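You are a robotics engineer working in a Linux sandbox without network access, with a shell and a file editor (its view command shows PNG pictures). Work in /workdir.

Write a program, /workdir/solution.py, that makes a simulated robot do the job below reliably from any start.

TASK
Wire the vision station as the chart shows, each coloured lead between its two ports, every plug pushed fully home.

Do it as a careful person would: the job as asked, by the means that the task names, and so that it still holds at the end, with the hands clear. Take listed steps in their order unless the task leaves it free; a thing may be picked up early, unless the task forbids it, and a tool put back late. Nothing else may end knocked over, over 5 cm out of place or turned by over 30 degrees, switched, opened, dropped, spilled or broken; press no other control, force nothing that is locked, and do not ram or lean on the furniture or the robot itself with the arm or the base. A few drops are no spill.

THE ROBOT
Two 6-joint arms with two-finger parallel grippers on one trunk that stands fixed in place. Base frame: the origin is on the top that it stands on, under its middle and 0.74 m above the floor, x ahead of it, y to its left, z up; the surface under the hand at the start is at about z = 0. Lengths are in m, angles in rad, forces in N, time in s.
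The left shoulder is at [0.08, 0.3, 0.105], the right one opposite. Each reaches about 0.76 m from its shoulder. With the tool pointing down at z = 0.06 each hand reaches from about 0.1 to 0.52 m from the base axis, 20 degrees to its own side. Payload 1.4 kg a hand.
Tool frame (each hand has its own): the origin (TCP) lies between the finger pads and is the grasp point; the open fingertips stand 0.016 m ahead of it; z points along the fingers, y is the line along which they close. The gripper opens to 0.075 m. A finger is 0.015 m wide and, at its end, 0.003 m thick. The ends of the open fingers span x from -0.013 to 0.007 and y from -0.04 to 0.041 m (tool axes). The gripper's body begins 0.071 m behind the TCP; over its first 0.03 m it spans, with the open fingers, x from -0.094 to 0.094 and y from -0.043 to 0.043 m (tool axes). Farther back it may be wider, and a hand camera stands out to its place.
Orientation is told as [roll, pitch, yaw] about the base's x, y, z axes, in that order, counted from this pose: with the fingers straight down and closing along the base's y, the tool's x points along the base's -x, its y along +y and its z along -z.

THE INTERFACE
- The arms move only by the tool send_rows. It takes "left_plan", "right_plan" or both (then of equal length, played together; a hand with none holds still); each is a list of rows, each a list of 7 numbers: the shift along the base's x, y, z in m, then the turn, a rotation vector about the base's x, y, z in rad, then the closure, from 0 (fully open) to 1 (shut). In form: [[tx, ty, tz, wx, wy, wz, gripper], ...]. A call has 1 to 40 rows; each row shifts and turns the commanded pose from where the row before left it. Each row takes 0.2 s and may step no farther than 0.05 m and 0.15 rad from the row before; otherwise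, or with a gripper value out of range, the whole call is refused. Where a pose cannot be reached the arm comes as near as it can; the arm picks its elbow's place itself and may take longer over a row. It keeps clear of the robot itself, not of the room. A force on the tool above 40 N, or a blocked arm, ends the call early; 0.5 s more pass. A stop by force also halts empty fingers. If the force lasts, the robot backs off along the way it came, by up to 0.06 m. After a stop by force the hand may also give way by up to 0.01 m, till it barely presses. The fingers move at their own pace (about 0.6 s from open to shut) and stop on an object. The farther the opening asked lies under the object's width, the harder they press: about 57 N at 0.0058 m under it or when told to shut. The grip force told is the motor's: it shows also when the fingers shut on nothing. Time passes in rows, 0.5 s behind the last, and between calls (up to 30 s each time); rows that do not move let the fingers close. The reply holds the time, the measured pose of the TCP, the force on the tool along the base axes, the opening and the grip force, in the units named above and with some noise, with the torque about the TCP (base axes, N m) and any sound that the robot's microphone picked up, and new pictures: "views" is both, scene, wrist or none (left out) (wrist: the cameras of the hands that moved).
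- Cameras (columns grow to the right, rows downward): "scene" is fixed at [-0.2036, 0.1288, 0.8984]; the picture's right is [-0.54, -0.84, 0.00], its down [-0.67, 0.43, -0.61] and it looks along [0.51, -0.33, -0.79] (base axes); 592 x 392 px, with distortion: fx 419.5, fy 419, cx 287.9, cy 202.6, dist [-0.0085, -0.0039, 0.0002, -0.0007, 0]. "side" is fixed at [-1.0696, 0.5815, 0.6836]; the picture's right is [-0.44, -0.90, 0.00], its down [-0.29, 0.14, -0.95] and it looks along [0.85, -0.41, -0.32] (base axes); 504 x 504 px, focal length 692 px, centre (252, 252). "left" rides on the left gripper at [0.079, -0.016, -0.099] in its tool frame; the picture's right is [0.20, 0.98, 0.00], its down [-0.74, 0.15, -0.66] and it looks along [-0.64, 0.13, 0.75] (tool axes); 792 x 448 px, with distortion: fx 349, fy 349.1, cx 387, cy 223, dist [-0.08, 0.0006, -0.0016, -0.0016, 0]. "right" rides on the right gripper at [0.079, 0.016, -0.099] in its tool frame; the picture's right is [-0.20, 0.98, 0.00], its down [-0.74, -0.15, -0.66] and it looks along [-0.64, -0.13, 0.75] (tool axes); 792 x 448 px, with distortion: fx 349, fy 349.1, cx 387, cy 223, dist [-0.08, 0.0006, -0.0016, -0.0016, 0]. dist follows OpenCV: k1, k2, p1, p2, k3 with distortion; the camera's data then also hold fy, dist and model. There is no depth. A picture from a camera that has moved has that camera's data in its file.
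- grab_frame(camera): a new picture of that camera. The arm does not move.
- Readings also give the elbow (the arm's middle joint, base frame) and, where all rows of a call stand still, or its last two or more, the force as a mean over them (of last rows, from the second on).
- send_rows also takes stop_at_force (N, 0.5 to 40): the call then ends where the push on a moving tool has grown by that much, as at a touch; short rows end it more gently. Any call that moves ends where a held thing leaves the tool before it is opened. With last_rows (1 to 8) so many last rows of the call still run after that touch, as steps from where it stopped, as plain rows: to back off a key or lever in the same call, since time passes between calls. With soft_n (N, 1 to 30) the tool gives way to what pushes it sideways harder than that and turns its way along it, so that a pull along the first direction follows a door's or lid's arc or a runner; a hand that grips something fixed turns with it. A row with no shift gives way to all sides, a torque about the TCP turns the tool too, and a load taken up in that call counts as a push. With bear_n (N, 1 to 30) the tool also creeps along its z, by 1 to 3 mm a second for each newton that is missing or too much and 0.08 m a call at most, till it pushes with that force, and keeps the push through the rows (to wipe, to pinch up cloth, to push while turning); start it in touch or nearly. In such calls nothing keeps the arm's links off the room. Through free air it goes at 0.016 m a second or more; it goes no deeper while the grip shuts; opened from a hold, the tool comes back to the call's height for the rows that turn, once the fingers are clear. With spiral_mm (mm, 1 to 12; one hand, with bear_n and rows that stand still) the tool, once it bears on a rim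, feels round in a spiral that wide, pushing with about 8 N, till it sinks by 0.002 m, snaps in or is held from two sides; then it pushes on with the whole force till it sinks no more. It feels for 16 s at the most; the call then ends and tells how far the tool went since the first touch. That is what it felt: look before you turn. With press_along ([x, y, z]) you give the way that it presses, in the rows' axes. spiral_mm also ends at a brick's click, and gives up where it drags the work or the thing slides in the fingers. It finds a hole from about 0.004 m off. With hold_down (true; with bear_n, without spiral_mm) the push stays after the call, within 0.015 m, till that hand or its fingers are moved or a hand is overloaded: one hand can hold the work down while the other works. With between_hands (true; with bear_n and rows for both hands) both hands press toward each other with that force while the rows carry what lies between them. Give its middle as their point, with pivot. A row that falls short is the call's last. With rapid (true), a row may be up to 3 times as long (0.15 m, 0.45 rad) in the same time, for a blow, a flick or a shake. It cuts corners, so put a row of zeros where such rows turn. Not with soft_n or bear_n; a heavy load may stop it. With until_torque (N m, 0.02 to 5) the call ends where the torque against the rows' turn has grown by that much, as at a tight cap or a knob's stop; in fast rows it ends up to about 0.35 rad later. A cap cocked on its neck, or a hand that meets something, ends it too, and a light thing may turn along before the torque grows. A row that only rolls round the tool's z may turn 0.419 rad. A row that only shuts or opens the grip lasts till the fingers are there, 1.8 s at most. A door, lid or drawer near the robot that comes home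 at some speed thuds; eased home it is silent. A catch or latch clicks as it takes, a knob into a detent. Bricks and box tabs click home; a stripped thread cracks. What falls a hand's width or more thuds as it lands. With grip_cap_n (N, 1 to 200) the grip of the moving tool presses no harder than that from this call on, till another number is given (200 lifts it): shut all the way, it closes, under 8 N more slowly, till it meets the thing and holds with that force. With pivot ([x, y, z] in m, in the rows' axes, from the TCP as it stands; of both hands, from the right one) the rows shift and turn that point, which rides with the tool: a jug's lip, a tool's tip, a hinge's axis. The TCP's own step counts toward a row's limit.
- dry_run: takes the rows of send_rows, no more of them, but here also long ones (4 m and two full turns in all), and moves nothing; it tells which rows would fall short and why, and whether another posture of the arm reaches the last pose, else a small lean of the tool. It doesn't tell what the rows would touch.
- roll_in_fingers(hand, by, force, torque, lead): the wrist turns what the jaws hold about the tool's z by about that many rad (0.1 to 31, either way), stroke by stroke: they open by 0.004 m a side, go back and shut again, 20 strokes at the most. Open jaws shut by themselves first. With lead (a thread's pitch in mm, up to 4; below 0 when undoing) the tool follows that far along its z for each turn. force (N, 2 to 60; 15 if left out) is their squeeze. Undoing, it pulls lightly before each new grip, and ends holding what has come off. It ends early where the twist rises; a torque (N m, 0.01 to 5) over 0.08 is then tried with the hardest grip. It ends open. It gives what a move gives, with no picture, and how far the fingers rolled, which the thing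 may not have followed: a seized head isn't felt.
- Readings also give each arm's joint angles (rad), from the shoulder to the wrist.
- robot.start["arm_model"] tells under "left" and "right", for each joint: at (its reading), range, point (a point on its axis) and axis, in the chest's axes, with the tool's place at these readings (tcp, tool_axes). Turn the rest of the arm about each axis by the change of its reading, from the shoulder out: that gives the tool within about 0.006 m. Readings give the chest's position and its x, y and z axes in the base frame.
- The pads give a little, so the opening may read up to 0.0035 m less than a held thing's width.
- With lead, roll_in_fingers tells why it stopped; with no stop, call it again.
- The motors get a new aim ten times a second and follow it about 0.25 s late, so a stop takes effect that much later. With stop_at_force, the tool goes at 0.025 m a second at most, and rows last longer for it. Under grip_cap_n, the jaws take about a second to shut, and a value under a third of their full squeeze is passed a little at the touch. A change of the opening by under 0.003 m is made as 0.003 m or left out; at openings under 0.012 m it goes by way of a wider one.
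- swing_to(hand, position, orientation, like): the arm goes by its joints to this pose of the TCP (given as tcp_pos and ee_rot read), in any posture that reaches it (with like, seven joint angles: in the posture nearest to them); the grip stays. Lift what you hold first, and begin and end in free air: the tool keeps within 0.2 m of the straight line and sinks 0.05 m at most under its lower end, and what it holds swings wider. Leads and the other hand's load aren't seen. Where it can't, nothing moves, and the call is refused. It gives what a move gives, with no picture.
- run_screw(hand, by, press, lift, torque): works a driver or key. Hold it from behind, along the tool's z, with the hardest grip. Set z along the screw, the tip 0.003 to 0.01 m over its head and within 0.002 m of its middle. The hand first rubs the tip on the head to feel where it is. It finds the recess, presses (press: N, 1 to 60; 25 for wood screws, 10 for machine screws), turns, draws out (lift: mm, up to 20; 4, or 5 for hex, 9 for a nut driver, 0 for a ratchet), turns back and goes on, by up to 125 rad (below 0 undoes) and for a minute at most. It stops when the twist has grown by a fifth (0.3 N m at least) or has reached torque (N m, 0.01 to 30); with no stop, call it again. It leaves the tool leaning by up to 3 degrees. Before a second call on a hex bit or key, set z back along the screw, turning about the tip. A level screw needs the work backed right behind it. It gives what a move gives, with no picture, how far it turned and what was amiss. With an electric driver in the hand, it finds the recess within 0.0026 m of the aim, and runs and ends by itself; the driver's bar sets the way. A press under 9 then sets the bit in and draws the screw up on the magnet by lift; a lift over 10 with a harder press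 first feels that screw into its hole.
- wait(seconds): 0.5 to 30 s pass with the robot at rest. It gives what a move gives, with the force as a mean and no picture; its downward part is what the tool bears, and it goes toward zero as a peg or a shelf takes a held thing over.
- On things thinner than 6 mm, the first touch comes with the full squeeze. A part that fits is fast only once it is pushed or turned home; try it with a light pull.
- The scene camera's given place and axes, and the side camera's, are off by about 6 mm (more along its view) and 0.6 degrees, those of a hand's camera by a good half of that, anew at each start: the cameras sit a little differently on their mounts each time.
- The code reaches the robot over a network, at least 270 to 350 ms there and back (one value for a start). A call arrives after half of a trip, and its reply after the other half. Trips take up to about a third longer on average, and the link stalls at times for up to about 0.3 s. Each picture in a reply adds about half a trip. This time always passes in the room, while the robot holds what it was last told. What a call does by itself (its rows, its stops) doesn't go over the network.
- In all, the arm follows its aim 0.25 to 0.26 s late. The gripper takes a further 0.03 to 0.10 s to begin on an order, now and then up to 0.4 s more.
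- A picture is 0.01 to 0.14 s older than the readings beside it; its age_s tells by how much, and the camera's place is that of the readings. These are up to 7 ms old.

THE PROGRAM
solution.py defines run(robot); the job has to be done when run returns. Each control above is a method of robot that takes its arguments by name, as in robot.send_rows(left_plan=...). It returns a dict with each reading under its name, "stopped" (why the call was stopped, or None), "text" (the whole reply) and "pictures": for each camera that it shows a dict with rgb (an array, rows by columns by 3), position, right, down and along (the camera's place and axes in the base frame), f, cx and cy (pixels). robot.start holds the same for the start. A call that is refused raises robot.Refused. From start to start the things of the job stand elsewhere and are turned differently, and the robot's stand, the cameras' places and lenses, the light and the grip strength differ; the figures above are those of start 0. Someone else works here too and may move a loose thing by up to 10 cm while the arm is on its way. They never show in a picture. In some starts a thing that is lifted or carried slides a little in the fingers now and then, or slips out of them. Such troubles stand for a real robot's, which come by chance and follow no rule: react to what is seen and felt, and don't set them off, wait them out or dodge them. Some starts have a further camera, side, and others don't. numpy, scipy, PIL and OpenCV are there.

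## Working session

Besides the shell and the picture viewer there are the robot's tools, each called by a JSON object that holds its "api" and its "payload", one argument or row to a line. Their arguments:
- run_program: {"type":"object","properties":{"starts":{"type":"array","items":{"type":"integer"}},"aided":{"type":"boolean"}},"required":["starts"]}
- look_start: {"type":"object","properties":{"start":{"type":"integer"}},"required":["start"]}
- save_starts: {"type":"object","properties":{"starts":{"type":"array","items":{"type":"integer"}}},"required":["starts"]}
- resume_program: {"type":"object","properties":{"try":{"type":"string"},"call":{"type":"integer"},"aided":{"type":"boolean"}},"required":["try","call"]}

Start 0 reads:
clock: 0.0
left_tcp_pos: [0.3976, 0.2938, 0.1149]
left_ee_rot: [-0.012, 0.01, 0.0]
left_wrist_force: [0.4, -0.3, -0.4]
left_torque: [0.02, -0.01, -0.02]
left_width: 0.0749
left_finger_force: 0.1
left_joint angles: [0.01, 0.438, 0.0, 1.33, 1.384, 1.559, 0.012]
left_elbow: [0.192, 0.2988, 0.3442]
right_tcp_pos: [0.3985, -0.2948, 0.1203]
right_ee_rot: [0.011, 0.021, -0.002]
right_wrist_force: [-0.2, 0.3, -0.4]
right_torque: [0.0, -0.02, 0.0]
right_width: 0.0749
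right_finger_force: 0.0
right_joint angles: [0.009, 0.454, 0.0, 1.288, 1.419, 1.56, 0.01]
right_elbow: [0.1961, -0.299, 0.3419]
chest position: [-0.0001, 0.0001, 0.1048]
chest axes: [[1.0, 0.0, 0.0], [0.0, 1.0, 0.0], [0.0, 0.0, 1.0]]
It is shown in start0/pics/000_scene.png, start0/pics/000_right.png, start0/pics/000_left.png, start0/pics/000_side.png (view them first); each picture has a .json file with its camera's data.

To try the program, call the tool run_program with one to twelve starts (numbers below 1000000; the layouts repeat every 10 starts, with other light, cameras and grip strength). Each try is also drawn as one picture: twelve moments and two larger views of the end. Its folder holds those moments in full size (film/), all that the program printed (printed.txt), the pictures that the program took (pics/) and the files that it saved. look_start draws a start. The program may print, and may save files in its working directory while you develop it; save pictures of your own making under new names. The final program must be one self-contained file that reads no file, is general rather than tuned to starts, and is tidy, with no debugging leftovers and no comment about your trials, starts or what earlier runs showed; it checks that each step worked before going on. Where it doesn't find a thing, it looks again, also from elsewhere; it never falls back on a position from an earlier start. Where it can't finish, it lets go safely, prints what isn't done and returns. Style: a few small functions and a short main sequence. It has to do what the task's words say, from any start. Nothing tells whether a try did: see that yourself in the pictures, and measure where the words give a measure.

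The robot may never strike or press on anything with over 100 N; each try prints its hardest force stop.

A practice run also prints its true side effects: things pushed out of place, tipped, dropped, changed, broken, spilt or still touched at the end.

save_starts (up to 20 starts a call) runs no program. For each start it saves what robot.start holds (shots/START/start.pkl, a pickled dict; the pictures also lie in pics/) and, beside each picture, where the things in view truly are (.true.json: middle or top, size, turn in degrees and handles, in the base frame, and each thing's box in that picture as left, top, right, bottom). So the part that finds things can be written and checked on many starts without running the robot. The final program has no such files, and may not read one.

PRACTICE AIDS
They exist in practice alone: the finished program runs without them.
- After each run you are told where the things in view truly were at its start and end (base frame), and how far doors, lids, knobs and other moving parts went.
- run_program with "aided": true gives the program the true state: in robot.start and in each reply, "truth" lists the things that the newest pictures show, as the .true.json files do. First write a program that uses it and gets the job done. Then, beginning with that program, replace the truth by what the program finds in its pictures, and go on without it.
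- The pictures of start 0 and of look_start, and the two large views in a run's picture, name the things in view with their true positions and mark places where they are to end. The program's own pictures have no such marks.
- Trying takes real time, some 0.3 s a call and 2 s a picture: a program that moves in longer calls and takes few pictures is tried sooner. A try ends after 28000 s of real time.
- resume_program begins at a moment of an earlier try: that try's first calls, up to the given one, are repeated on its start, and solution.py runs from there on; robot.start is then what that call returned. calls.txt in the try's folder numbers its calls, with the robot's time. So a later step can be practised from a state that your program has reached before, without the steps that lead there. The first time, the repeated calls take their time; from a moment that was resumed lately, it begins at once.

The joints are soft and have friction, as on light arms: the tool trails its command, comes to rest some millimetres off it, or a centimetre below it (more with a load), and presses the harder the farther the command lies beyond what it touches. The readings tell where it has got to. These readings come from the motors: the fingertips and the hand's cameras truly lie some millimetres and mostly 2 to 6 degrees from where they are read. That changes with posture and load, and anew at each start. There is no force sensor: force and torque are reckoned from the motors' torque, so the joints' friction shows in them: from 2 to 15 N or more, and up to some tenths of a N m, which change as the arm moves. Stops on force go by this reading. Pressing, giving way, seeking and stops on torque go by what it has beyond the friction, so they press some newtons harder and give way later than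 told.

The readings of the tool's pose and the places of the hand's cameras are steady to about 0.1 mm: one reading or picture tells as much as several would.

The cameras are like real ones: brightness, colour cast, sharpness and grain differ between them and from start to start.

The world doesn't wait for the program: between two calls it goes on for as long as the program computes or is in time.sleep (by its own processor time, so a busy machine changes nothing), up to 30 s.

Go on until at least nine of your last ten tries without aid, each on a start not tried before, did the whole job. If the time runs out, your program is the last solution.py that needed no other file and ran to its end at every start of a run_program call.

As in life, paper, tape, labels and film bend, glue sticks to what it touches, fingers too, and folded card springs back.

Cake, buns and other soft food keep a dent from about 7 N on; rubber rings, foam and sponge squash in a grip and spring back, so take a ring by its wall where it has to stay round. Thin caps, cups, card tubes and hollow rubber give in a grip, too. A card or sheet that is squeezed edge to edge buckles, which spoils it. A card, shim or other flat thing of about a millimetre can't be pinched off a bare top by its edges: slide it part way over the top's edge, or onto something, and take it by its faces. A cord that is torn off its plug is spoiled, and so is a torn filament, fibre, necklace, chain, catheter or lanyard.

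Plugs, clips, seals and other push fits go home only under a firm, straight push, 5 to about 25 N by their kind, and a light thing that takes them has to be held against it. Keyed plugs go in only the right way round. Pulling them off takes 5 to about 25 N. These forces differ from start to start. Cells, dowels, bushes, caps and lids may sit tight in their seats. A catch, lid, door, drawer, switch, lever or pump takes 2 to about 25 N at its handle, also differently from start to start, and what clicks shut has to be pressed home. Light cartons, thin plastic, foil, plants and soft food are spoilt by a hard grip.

```bash
cd /workdir; ls -laR . | head -60; cat start0/pics/*.json | head -200
```

```text
.:
total 16
drwxr-xr-x  4 agent agent 4096 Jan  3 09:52 .
drwxr-xr-x 22 root  root  4096 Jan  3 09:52 ..
drwxr-xr-x  2 agent agent 4096 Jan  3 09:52 pics
drwxr-xr-x  3 agent agent 4096 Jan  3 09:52 start0

./pics:
total 8
drwxr-xr-x 2 agent agent 4096 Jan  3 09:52 .
drwxr-xr-x 4 agent agent 4096 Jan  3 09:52 ..

./start0:
total 12
drwxr-xr-x 3 agent agent 4096 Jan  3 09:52 .
drwxr-xr-x 4 agent agent 4096 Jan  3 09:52 ..
drwxr-xr-x 2 agent agent 4096 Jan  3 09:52 pics

./start0/pics:
total 1520
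drwxr-xr-x 2 agent agent   4096 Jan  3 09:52 .
drwxr-xr-x 3 agent agent   4096 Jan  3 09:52 ..
-rw-r--r-- 1 agent agent    277 Jan  1  1970 000_left.json
-rw-r--r-- 1 agent agent 408155 Jan  1  1970 000_left.png
-rw-r--r-- 1 agent agent    276 Jan  1  1970 000_right.json
-rw-r--r-- 1 agent agent 432240 Jan  1  1970 000_right.png
-rw-r--r-- 1 agent agent    280 Jan  1  1970 000_scene.json
-rw-r--r-- 1 agent agent 347121 Jan  1  1970 000_scene.png
-rw-r--r-- 1 agent agent    199 Jan  1  1970 000_side.json
-rw-r--r-- 1 agent agent 339188 Jan  1  1970 000_side.png
{"position": [0.3204, 0.2788, 0.2169], "right": [-0.2047, 0.9788, -0.0086], "down": [0.7458, 0.1616, 0.6462], "along": [0.6339, 0.1259, -0.7631], "f": 349.0, "cx": 387.0, "cy": 223.0, "fy": 349.1, "dist": [-0.08, 0.0006, -0.0016, -0.0016, 0], "model": "radial", "age_s": 0.041}{"position": [0.3217, -0.279, 0.2215], "right": [0.2037, 0.979, 0.0071], "down": [0.7523, -0.1612, 0.6388], "along": [0.6265, -0.1249, -0.7693], "f": 349.0, "cx": 387.0, "cy": 223.0, "fy": 349.1, "dist": [-0.08, 0.0006, -0.0016, -0.0016, 0], "model": "radial", "age_s": 0.032}{"position": [-0.2036, 0.1288, 0.8984], "right": [-0.5353, -0.8447, 0.0], "down": [-0.6708, 0.4251, -0.6078], "along": [0.5133, -0.3253, -0.7941], "f": 419.5, "cx": 287.9, "cy": 202.6, "fy": 419.0, "dist": [-0.0085, -0.0039, 0.0002, -0.0007, 0], "model": "radial", "age_s": 0.029}{"position": [-1.0696, 0.5815, 0.6836], "right": [-0.436, -0.8999, 0.0], "down": [-0.2906, 0.1408, -0.9464], "along": [0.8517, -0.4127, -0.3229], "f": 692.4, "cx": 252.0, "cy": 252.0, "age_s": 0.031}
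```

View /workdir/start0/pics/000_scene.png

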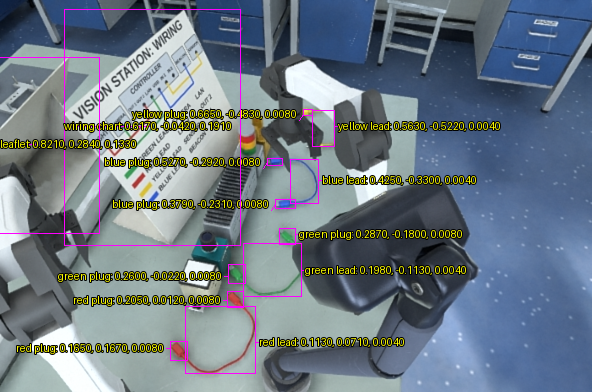

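View /workdir/start0/pics/000_right.png

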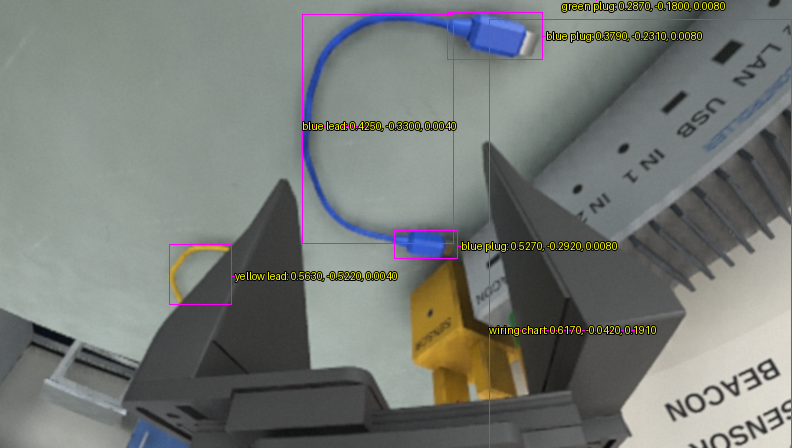

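View /workdir/start0/pics/000_left.png

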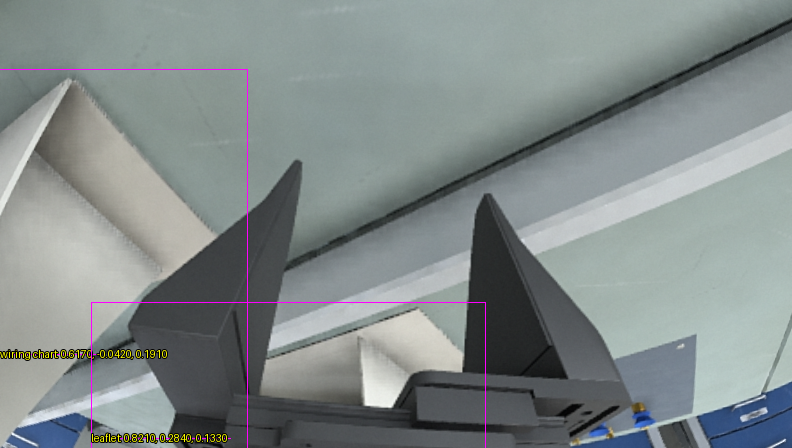

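View /workdir/start0/pics/000_side.png

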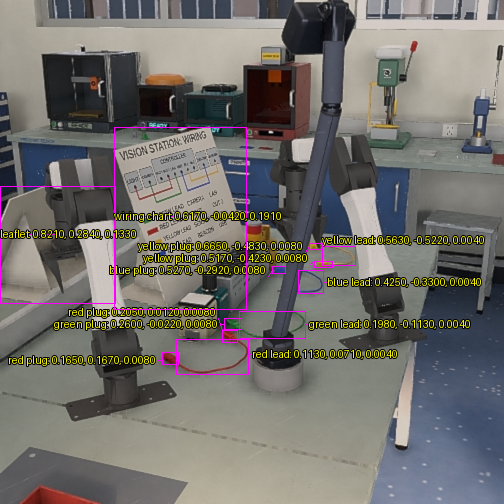

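{"api": "save_starts", "payload": {
  "starts": [0,1,2,3,4,5,6,7,8,9,10,11,12,13,14,15,16,17,18,19]
}}

```text
shots/0: start.pkl, pics/000_scene.true.json, pics/000_right.true.json, pics/000_left.true.json, pics/000_side.true.json
shots/1: start.pkl, pics/000_scene.true.json, pics/000_right.true.json, pics/000_left.true.json, pics/000_side.true.json
shots/2: start.pkl, pics/000_scene.true.json, pics/000_right.true.json, pics/000_left.true.json, pics/000_side.true.json
shots/3: start.pkl, pics/000_scene.true.json, pics/000_right.true.json, pics/000_left.true.json, pics/000_side.true.json
shots/4: start.pkl, pics/000_scene.true.json, pics/000_right.true.json, pics/000_left.true.json, pics/000_side.true.json
shots/5: start.pkl, pics/000_scene.true.json, pics/000_right.true.json, pics/000_left.true.json, pics/000_side.true.json
shots/6: start.pkl, pics/000_scene.true.json, pics/000_right.true.json, pics/000_left.true.json, pics/000_side.true.json
shots/7: start.pkl, pics/000_scene.true.json, pics/000_right.true.json, pics/000_left.true.json, pics/000_side.true.json
shots/8: start.pkl, pics/000_scene.true.json, pics/000_right.true.json, pics/000_left.true.json, pics/000_side.true.json
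shots/9: start.pkl, pics/000_scene.true.json, pics/000_right.true.json, pics/000_left.true.json, pics/000_side.true.json
shots/10: start.pkl, pics/000_scene.true.json, pics/000_right.true.json, pics/000_left.true.json, pics/000_side.true.json
shots/11: start.pkl, pics/000_scene.true.json, pics/000_right.true.json, pics/000_left.true.json, pics/000_side.true.json
shots/12: start.pkl, pics/000_scene.true.json, pics/000_right.true.json, pics/000_left.true.json, pics/000_side.true.json
shots/13: start.pkl, pics/000_scene.true.json, pics/000_right.true.json, pics/000_left.true.json, pics/000_side.true.json
shots/14: start.pkl, pics/000_scene.true.json, pics/000_right.true.json, pics/000_left.true.json, pics/000_side.true.json
shots/15: start.pkl, pics/000_scene.true.json, pics/000_right.true.json, pics/000_left.true.json, pics/000_side.true.json
shots/16: start.pkl, pics/000_scene.true.json, pics/000_right.true.json, pics/000_left.true.json, pics/000_side.true.json
shots/17: start.pkl, pics/000_scene.true.json, pics/000_right.true.json, pics/000_left.true.json, pics/000_side.true.json
shots/18: start.pkl, pics/000_scene.true.json, pics/000_right.true.json, pics/000_left.true.json, pics/000_side.true.json
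shots/19: start.pkl, pics/000_scene.true.json, pics/000_right.true.json, pics/000_left.true.json, pics/000_side.true.json
```

```bash
cd /workdir; nproc; free -g; python3 -V; python3 -c "
import numpy, scipy, cv2, PIL; print(numpy.__version__, scipy.__version__, cv2.__version__, PIL.__version__)"; pip list 2>/dev/null; fc-list | head
```

```text
2
               total        used        free      shared  buff/cache   available
Mem:               3           0           3           0           0           3
Swap:              0           0           0
Python 3.13.15
2.3.5 1.16.1 4.12.0 12.3.0bash: fc-list: command not found
```

```bash
cd /workdir; mkdir -p tmp; cat > mont.py <<'EOF'
import sys, cv2, numpy as np
def mont(files, cols, out, scale=1.0, labels=None):
    ims=[cv2.imread(f) if isinstance(f,str) else f for f in files]
    h=max(i.shape[0] for i in ims if i is not None); w=max(i.shape[1] for i in ims if i is not None)
    h=int(h*scale); w=int(w*scale)
    rows=(len(ims)+cols-1)//cols
    M=np.zeros((rows*h,cols*w,3),np.uint8)
    for k,i in enumerate(ims):
        if i is None: continue
        i=cv2.resize(i,None,fx=scale,fy=scale,interpolation=cv2.INTER_CUBIC if scale>1 else cv2.INTER_AREA)[:h,:w]
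        lab = labels[k] if labels else (files[k][-30:] if isinstance(files[k],str) else str(k))
        cv2.putText(i,lab,(3,14),0,0.45,(0,255,255),1)
        M[(k//cols)*h:(k//cols)*h+i.shape[0],(k%cols)*w:(k%cols)*w+i.shape[1]]=i
    cv2.imwrite(out,M)
if __name__=='__main__':
    mont(sys.argv[4:],int(sys.argv[2]),sys.argv[1],float(sys.argv[3]))
EOF
python3 mont.py tmp/a.png 3 1 shots/{0,1,2,3,4,5}/pics/000_scene.png; python3 mont.py tmp/b.png 3 1 shots/{6,7,8,9,10,11}/pics/000_scene.png
```

```text
(no output)
```

View /workdir/tmp/a.png

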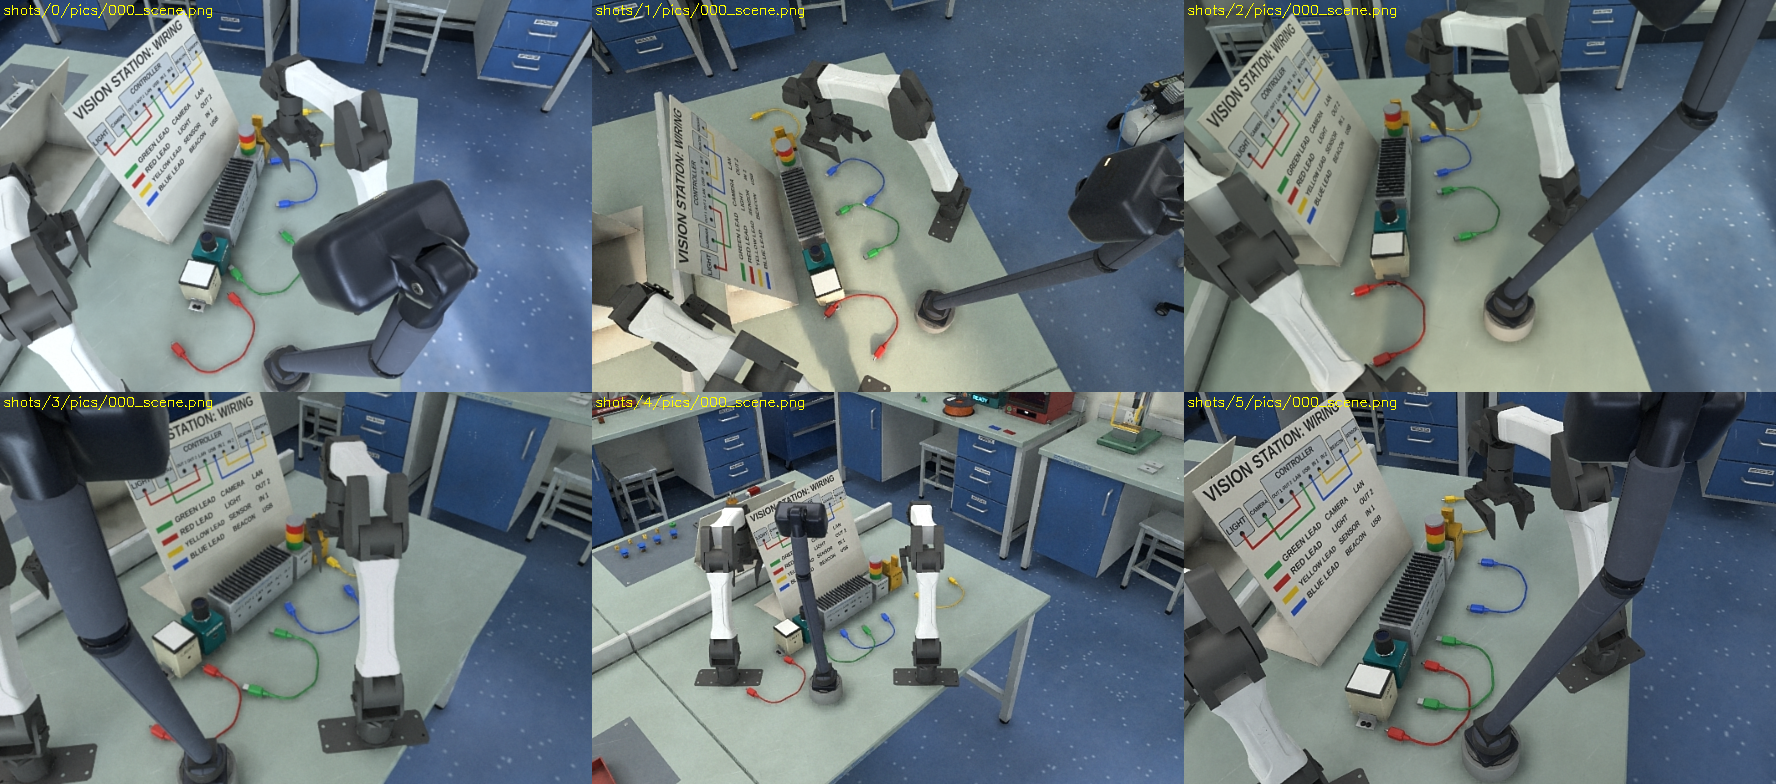

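View /workdir/tmp/b.png

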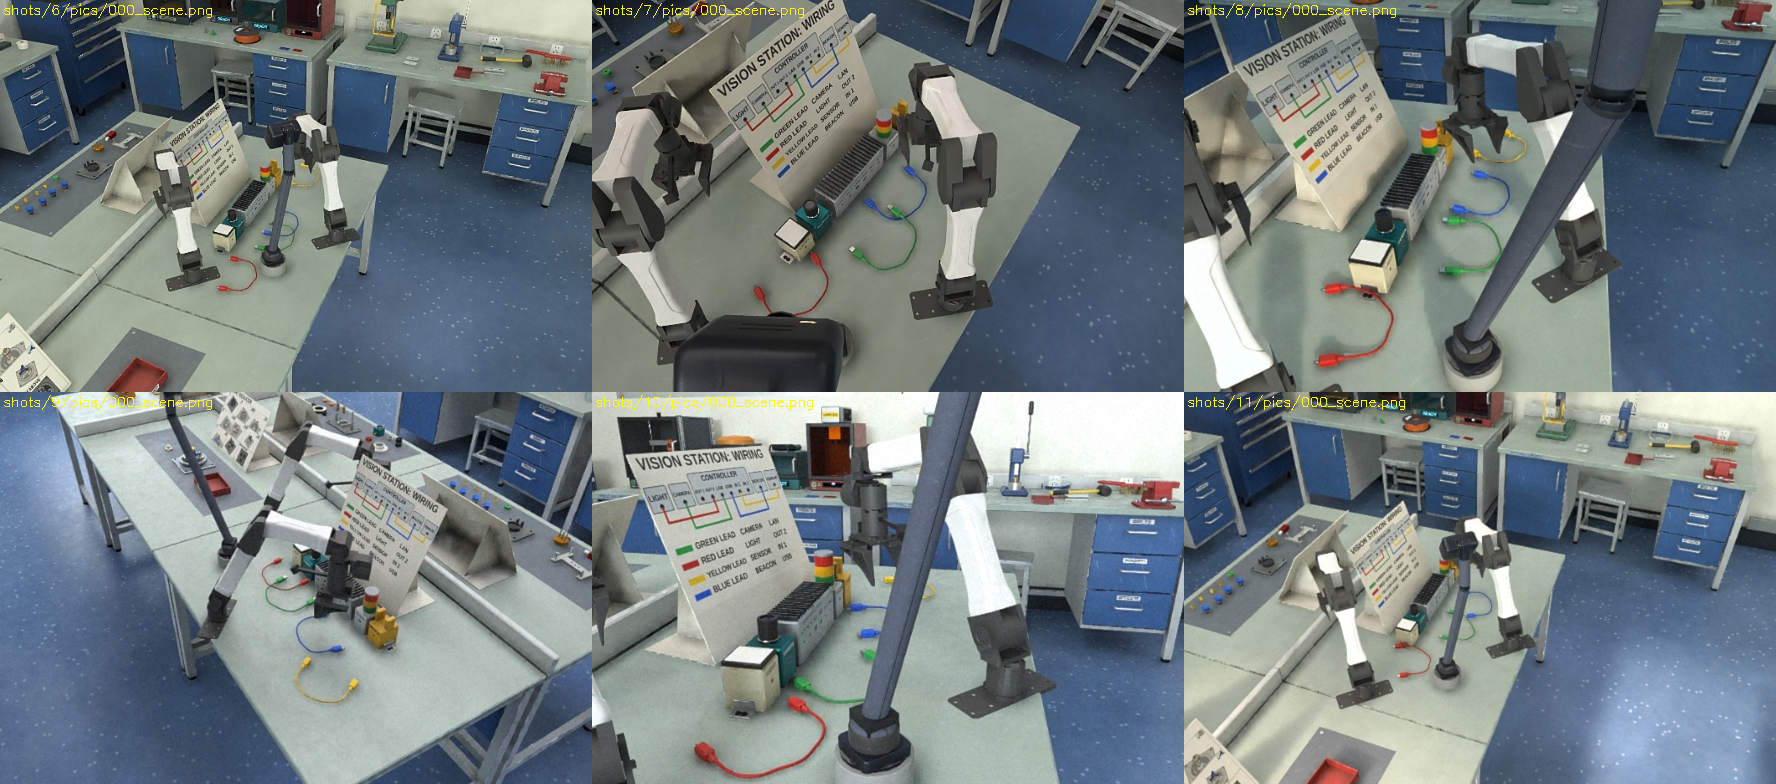

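```bash
cd /workdir; python3 mont.py tmp/a.png 3 1 shots/{12,13,14,15,16,17,18,19}/pics/000_scene.png; python3 mont.py tmp/b.png 2 1 shots/{0,1,2,3,4,5}/pics/000_right.png; python3 - <<'EOF'
import json,glob,pickle
for s in range(20):
    T={}
    for f in glob.glob(f'shots/{s}/pics/*.true.json'):
        for t in json.load(open(f))['things']:
            T[(t['name'],tuple(t['centre']))]=t
    st=pickle.load(open(f'shots/{s}/start.pkl','rb'))
    print('---',s, list(st['pictures']), st['pictures']['scene']['position'], st['pictures']['scene']['f'], st['pictures']['right']['f'], st['pictures']['right']['rgb'].shape, st['right_tcp_pos'], st['chest position'])
    if s<12:
      for k in sorted(T):
        t=T[k]
        if 'lead' in t['name']: continue
        print('  ',t['name'],t['centre'],t.get('yaw'),t.get('size'))
EOF
```

```text
--- 0 ['scene', 'right', 'left', 'side'] [-0.2036  0.1288  0.8984] 419.5 349.0 (448, 792, 3) [0.3985, -0.2948, 0.1203] [-0.0001, 0.0001, 0.1048]
   blue plug [0.379, -0.231, 0.008] -22.0 [0.017, 0.016, 0.051]
   blue plug [0.527, -0.292, 0.008] -22.0 [0.017, 0.016, 0.051]
   green plug [0.26, -0.022, 0.008] -81.0 [0.017, 0.016, 0.055]
   green plug [0.287, -0.18, 0.008] -81.0 [0.017, 0.016, 0.055]
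   leaflet [0.821, 0.284, 0.133] 135.0 [0.42, 0.193, 0.265]
   red plug [0.165, 0.167, 0.008] -75.0 [0.017, 0.016, 0.052]
   red plug [0.205, 0.012, 0.008] -75.0 [0.017, 0.016, 0.052]
   wiring chart [0.617, -0.042, 0.191] -55.0 [0.42, 0.179, 0.381]
   yellow plug [0.517, -0.423, 0.008] -22.0 [0.017, 0.016, 0.052]
   yellow plug [0.665, -0.483, 0.008] -22.0 [0.017, 0.016, 0.052]
--- 1 ['scene', 'right', 'left', 'side'] [0.0188 0.2665 0.9757] 380.4 349.0 (448, 792, 3) [0.3978, -0.2945, 0.1197] [-0.0001, -0.0002, 0.1049]
   blue plug [0.29, -0.229, 0.008] -17.0 [0.017, 0.016, 0.051]
   blue plug [0.443, -0.276, 0.008] -17.0 [0.017, 0.016, 0.051]
   green plug [0.21, -0.08, 0.008] -34.0 [0.017, 0.016, 0.055]
   green plug [0.343, -0.169, 0.008] -34.0 [0.017, 0.016, 0.055]
   leaflet [0.821, 0.284, 0.133] 135.0 [0.42, 0.193, 0.265]
   red plug [0.084, 0.142, 0.008] -13.0 [0.017, 0.016, 0.052]
   red plug [0.24, 0.107, 0.008] -13.0 [0.017, 0.016, 0.052]
   wiring chart [0.529, 0.027, 0.191] -49.0 [0.42, 0.179, 0.381]
   yellow plug [0.785, -0.369, 0.008] -30.0 [0.017, 0.016, 0.052]
--- 2 ['scene', 'right', 'left', 'side'] [-0.1964  0.3532  0.7509] 409.8 349.0 (448, 792, 3) [0.397, -0.2951, 0.1272] [0.0002, -0.0, 0.105]
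   blue plug [0.389, -0.231, 0.008] -29.0 [0.017, 0.016, 0.051]
   blue plug [0.529, -0.308, 0.008] -29.0 [0.017, 0.016, 0.051]
   green plug [0.198, -0.1, 0.008] -33.0 [0.017, 0.016, 0.055]
   green plug [0.333, -0.186, 0.008] -33.0 [0.017, 0.016, 0.055]
   leaflet [0.821, 0.284, 0.133] 135.0 [0.42, 0.193, 0.265]
   red plug [0.126, 0.218, 0.008] -27.0 [0.017, 0.016, 0.052]
   red plug [0.269, 0.146, 0.008] -27.0 [0.017, 0.016, 0.052]
   wiring chart [0.555, 0.022, 0.191] -53.0 [0.42, 0.179, 0.381]
   yellow plug [0.55, -0.375, 0.008] -72.0 [0.017, 0.016, 0.052]
--- 3 ['scene', 'right', 'left', 'side'] [-0.3592 -0.0843  0.7527] 451.3 349.0 (448, 792, 3) [0.3984, -0.2944, 0.1242] [-0.0, 0.0001, 0.1049]
   blue plug [0.391, -0.187, 0.008] -73.0 [0.017, 0.016, 0.051]
   blue plug [0.438, -0.34, 0.008] -73.0 [0.017, 0.016, 0.051]
   green plug [0.17, -0.09, 0.008] -24.0 [0.017, 0.016, 0.055]
   green plug [0.316, -0.156, 0.008] -24.0 [0.017, 0.016, 0.055]
   leaflet [0.821, 0.284, 0.133] 135.0 [0.42, 0.193, 0.265]
   red plug [0.1, 0.09, 0.008] -36.0 [0.017, 0.016, 0.052]
   red plug [0.23, -0.004, 0.008] -36.0 [0.017, 0.016, 0.052]
   wiring chart [0.598, -0.039, 0.191] -46.0 [0.42, 0.179, 0.381]
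   yellow plug [0.553, -0.32, 0.008] -59.0 [0.017, 0.016, 0.052]
   yellow plug [0.635, -0.457, 0.008] -59.0 [0.017, 0.016, 0.052]
--- 4 ['scene', 'right', 'left', 'side'] [-1.0682 -0.1583  1.2121] 535.3 349.0 (448, 792, 3) [0.3984, -0.2957, 0.1203] [0.0001, -0.0001, 0.105]
   blue plug [0.248, -0.042, 0.008] -60.0 [0.017, 0.016, 0.051]
   blue plug [0.329, -0.18, 0.008] -60.0 [0.017, 0.016, 0.051]
   green plug [0.189, 0.026, 0.008] -62.0 [0.017, 0.016, 0.055]
   green plug [0.265, -0.115, 0.008] -61.0 [0.017, 0.016, 0.055]
   leaflet [0.75, 0.354, 0.133] 135.0 [0.42, 0.193, 0.265]
   red plug [-0.007, 0.217, 0.008] -35.0 [0.017, 0.016, 0.052]
   red plug [0.124, 0.125, 0.008] -35.0 [0.017, 0.016, 0.052]
   wiring chart [0.514, 0.083, 0.191] -39.0 [0.42, 0.179, 0.381]
   yellow plug [0.445, -0.303, 0.008] -55.0 [0.017, 0.016, 0.052]
   yellow plug [0.538, -0.433, 0.008] -55.0 [0.017, 0.016, 0.052]
--- 5 ['scene', 'right', 'left', 'side'] [-0.3344  0.2422  0.8006] 488.0 349.0 (448, 792, 3) [0.3985, -0.2943, 0.1203] [0.0, -0.0001, 0.105]
   blue plug [0.307, -0.16, 0.008] -40.0 [0.017, 0.016, 0.051]
   blue plug [0.43, -0.262, 0.008] -40.0 [0.017, 0.016, 0.051]
   green plug [0.14, 0.044, 0.008] -44.0 [0.017, 0.016, 0.055]
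   green plug [0.259, -0.059, 0.008] -43.0 [0.017, 0.016, 0.055]
   red plug [0.116, 0.124, 0.008] -51.0 [0.017, 0.016, 0.052]
   red plug [0.217, 0.0, 0.008] -50.0 [0.017, 0.016, 0.052]
   wiring chart [0.533, 0.083, 0.191] -52.0 [0.42, 0.179, 0.381]
   yellow plug [0.572, -0.257, 0.008] -22.0 [0.017, 0.016, 0.052]
   yellow plug [0.721, -0.316, 0.008] -22.0 [0.017, 0.016, 0.052]
--- 6 ['scene', 'right', 'left', 'side'] [-1.4148  0.5098  1.4547] 535.3 349.0 (448, 792, 3) [0.3946, -0.2946, 0.125] [-0.0001, -0.0, 0.1052]
   blue plug [0.193, -0.05, 0.008] -40.0 [0.017, 0.016, 0.051]
   blue plug [0.314, -0.154, 0.008] -42.0 [0.017, 0.016, 0.051]
   green plug [0.115, 0.006, 0.008] -36.0 [0.017, 0.016, 0.055]
   green plug [0.235, -0.101, 0.008] -36.0 [0.017, 0.016, 0.055]
   red plug [-0.039, 0.211, 0.008] -33.0 [0.017, 0.016, 0.052]
   red plug [0.095, 0.124, 0.008] -33.0 [0.017, 0.016, 0.052]
   wiring chart [0.547, 0.082, 0.191] -46.0 [0.42, 0.179, 0.381]
   yellow plug [0.493, -0.276, 0.008] -47.0 [0.017, 0.016, 0.052]
   yellow plug [0.602, -0.392, 0.008] -47.0 [0.017, 0.016, 0.052]
--- 7 ['scene', 'right', 'left', 'side'] [-0.1663 -0.0768  0.9484] 385.2 349.0 (448, 792, 3) [0.3983, -0.2946, 0.1264] [-0.0, -0.0, 0.1051]
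   blue plug [0.359, -0.146, 0.008] -56.0 [0.017, 0.016, 0.051]
   blue plug [0.449, -0.278, 0.008] -56.0 [0.017, 0.016, 0.051]
   green plug [0.214, -0.091, 0.008] -50.0 [0.017, 0.016, 0.055]
   green plug [0.321, -0.212, 0.008] -51.0 [0.017, 0.016, 0.055]
   leaflet [0.821, 0.284, 0.133] 135.0 [0.42, 0.193, 0.265]
   red plug [0.153, 0.163, 0.008] -65.0 [0.017, 0.016, 0.052]
   red plug [0.221, 0.018, 0.008] -65.0 [0.017, 0.016, 0.052]
   wiring chart [0.579, -0.023, 0.191] -45.0 [0.42, 0.179, 0.381]
   yellow plug [0.598, -0.362, 0.008] -32.0 [0.017, 0.016, 0.052]
   yellow plug [0.734, -0.447, 0.008] -32.0 [0.017, 0.016, 0.052]
--- 8 ['scene', 'right', 'left', 'side'] [-0.3349  0.2192  0.6651] 421.6 349.0 (448, 792, 3) [0.3996, -0.2942, 0.1208] [0.0001, -0.0001, 0.105]
   blue plug [0.365, -0.196, 0.008] -52.0 [0.017, 0.016, 0.051]
   blue plug [0.464, -0.322, 0.008] -52.0 [0.017, 0.016, 0.051]
   green plug [0.2, -0.078, 0.008] -32.0 [0.017, 0.016, 0.055]
   green plug [0.336, -0.163, 0.008] -32.0 [0.017, 0.016, 0.055]
   leaflet [0.821, 0.284, 0.133] 135.0 [0.42, 0.193, 0.265]
   red plug [0.137, 0.201, 0.008] -21.0 [0.017, 0.016, 0.052]
   red plug [0.286, 0.143, 0.008] -22.0 [0.017, 0.016, 0.052]
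   wiring chart [0.654, -0.021, 0.191] -48.0 [0.42, 0.179, 0.381]
   yellow plug [0.566, -0.37, 0.008] -75.0 [0.017, 0.016, 0.052]
   yellow plug [0.607, -0.525, 0.008] -75.0 [0.017, 0.016, 0.052]
--- 9 ['scene', 'right', 'left', 'side'] [ 0.6171 -1.5049  1.1994] 535.3 349.0 (448, 792, 3) [0.3982, -0.2952, 0.1204] [-0.0001, -0.0, 0.105]
   blue plug [0.392, -0.21, 0.008] -61.0 [0.017, 0.016, 0.051]
   blue plug [0.469, -0.35, 0.008] -61.0 [0.017, 0.016, 0.051]
   green plug [0.21, -0.064, 0.008] -34.0 [0.017, 0.016, 0.055]
   green plug [0.343, -0.153, 0.008] -34.0 [0.017, 0.016, 0.055]
   leaflet [0.821, 0.284, 0.133] 135.0 [0.42, 0.193, 0.265]
   red plug [0.168, 0.042, 0.008] -37.0 [0.017, 0.016, 0.052]
   red plug [0.296, -0.055, 0.008] -37.0 [0.017, 0.016, 0.052]
   wiring chart [0.543, 0.051, 0.191] -45.0 [0.42, 0.179, 0.381]
   yellow plug [0.392, -0.428, 0.008] -18.0 [0.017, 0.016, 0.052]
   yellow plug [0.544, -0.478, 0.008] -18.0 [0.017, 0.016, 0.052]
--- 10 ['scene', 'right', 'left', 'side'] [-0.4275  0.2836  0.4232] 485.7 349.0 (448, 792, 3) [0.3985, -0.2948, 0.1202] [0.0001, 0.0, 0.1051]
   blue plug [0.379, -0.231, 0.008] -22.0 [0.017, 0.016, 0.051]
   blue plug [0.527, -0.292, 0.008] -22.0 [0.017, 0.016, 0.051]
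   green plug [0.26, -0.022, 0.008] -81.0 [0.017, 0.016, 0.055]
   green plug [0.287, -0.18, 0.008] -81.0 [0.017, 0.016, 0.055]
   leaflet [0.821, 0.284, 0.133] 135.0 [0.42, 0.193, 0.265]
   red plug [0.165, 0.167, 0.008] -75.0 [0.017, 0.016, 0.052]
   red plug [0.205, 0.012, 0.008] -75.0 [0.017, 0.016, 0.052]
   wiring chart [0.617, -0.042, 0.191] -55.0 [0.42, 0.179, 0.381]
   yellow plug [0.517, -0.423, 0.008] -22.0 [0.017, 0.016, 0.052]
   yellow plug [0.665, -0.483, 0.008] -22.0 [0.017, 0.016, 0.052]
--- 11 ['scene', 'right', 'left', 'side'] [-1.2815  0.5035  1.4915] 535.3 349.0 (448, 792, 3) [0.3979, -0.2943, 0.1197] [-0.0001, 0.0, 0.105]
   blue plug [0.29, -0.229, 0.008] -17.0 [0.017, 0.016, 0.051]
   blue plug [0.443, -0.276, 0.008] -17.0 [0.017, 0.016, 0.051]
   green plug [0.21, -0.08, 0.008] -34.0 [0.017, 0.016, 0.055]
   green plug [0.343, -0.169, 0.008] -34.0 [0.017, 0.016, 0.055]
   leaflet [0.821, 0.284, 0.133] 135.0 [0.42, 0.193, 0.265]
   red plug [0.084, 0.142, 0.008] -13.0 [0.017, 0.016, 0.052]
   red plug [0.24, 0.107, 0.008] -13.0 [0.017, 0.016, 0.052]
   wiring chart [0.529, 0.027, 0.191] -49.0 [0.42, 0.179, 0.381]
   yellow plug [0.646, -0.289, 0.008] -30.0 [0.017, 0.016, 0.052]
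   yellow plug [0.785, -0.369, 0.008] -30.0 [0.017, 0.016, 0.052]
--- 12 ['scene', 'right', 'left', 'side'] [-0.0637  0.2405  0.9331] 357.8 349.0 (448, 792, 3) [0.3969, -0.2952, 0.1272] [0.0001, -0.0, 0.105]
--- 13 ['scene', 'right', 'left', 'side'] [-0.1108  0.2386  0.874 ] 395.1 349.0 (448, 792, 3) [0.3985, -0.2943, 0.124] [0.0, 0.0, 0.1049]
--- 14 ['scene', 'right', 'left', 'side'] [-0.4725  0.4637  1.0992] 535.3 349.0 (448, 792, 3) [0.3984, -0.2954, 0.1201] [-0.0001, 0.0002, 0.1048]
--- 15 ['scene', 'right', 'left', 'side'] [-0.5707  0.118   0.4535] 535.3 349.0 (448, 792, 3) [0.3987, -0.2943, 0.1202] [-0.0001, 0.0001, 0.105]
--- 16 ['scene', 'right', 'left', 'side'] [-0.2202  0.323   0.8777] 379.1 349.0 (448, 792, 3) [0.3944, -0.2946, 0.1252] [0.0002, -0.0001, 0.1051]
--- 17 ['scene', 'right', 'left', 'side'] [-0.3627  0.4904  0.9991] 535.3 349.0 (448, 792, 3) [0.3981, -0.2947, 0.1265] [-0.0, 0.0002, 0.105]
--- 18 ['scene', 'right', 'left', 'side'] [-1.325   0.126   1.5346] 535.3 349.0 (448, 792, 3) [0.3993, -0.294, 0.1208] [0.0001, 0.0, 0.105]
--- 19 ['scene', 'right', 'left', 'side'] [-0.637   0.5872  1.2945] 535.3 349.0 (448, 792, 3) [0.3981, -0.2952, 0.1203] [-0.0001, -0.0002, 0.1051]
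```

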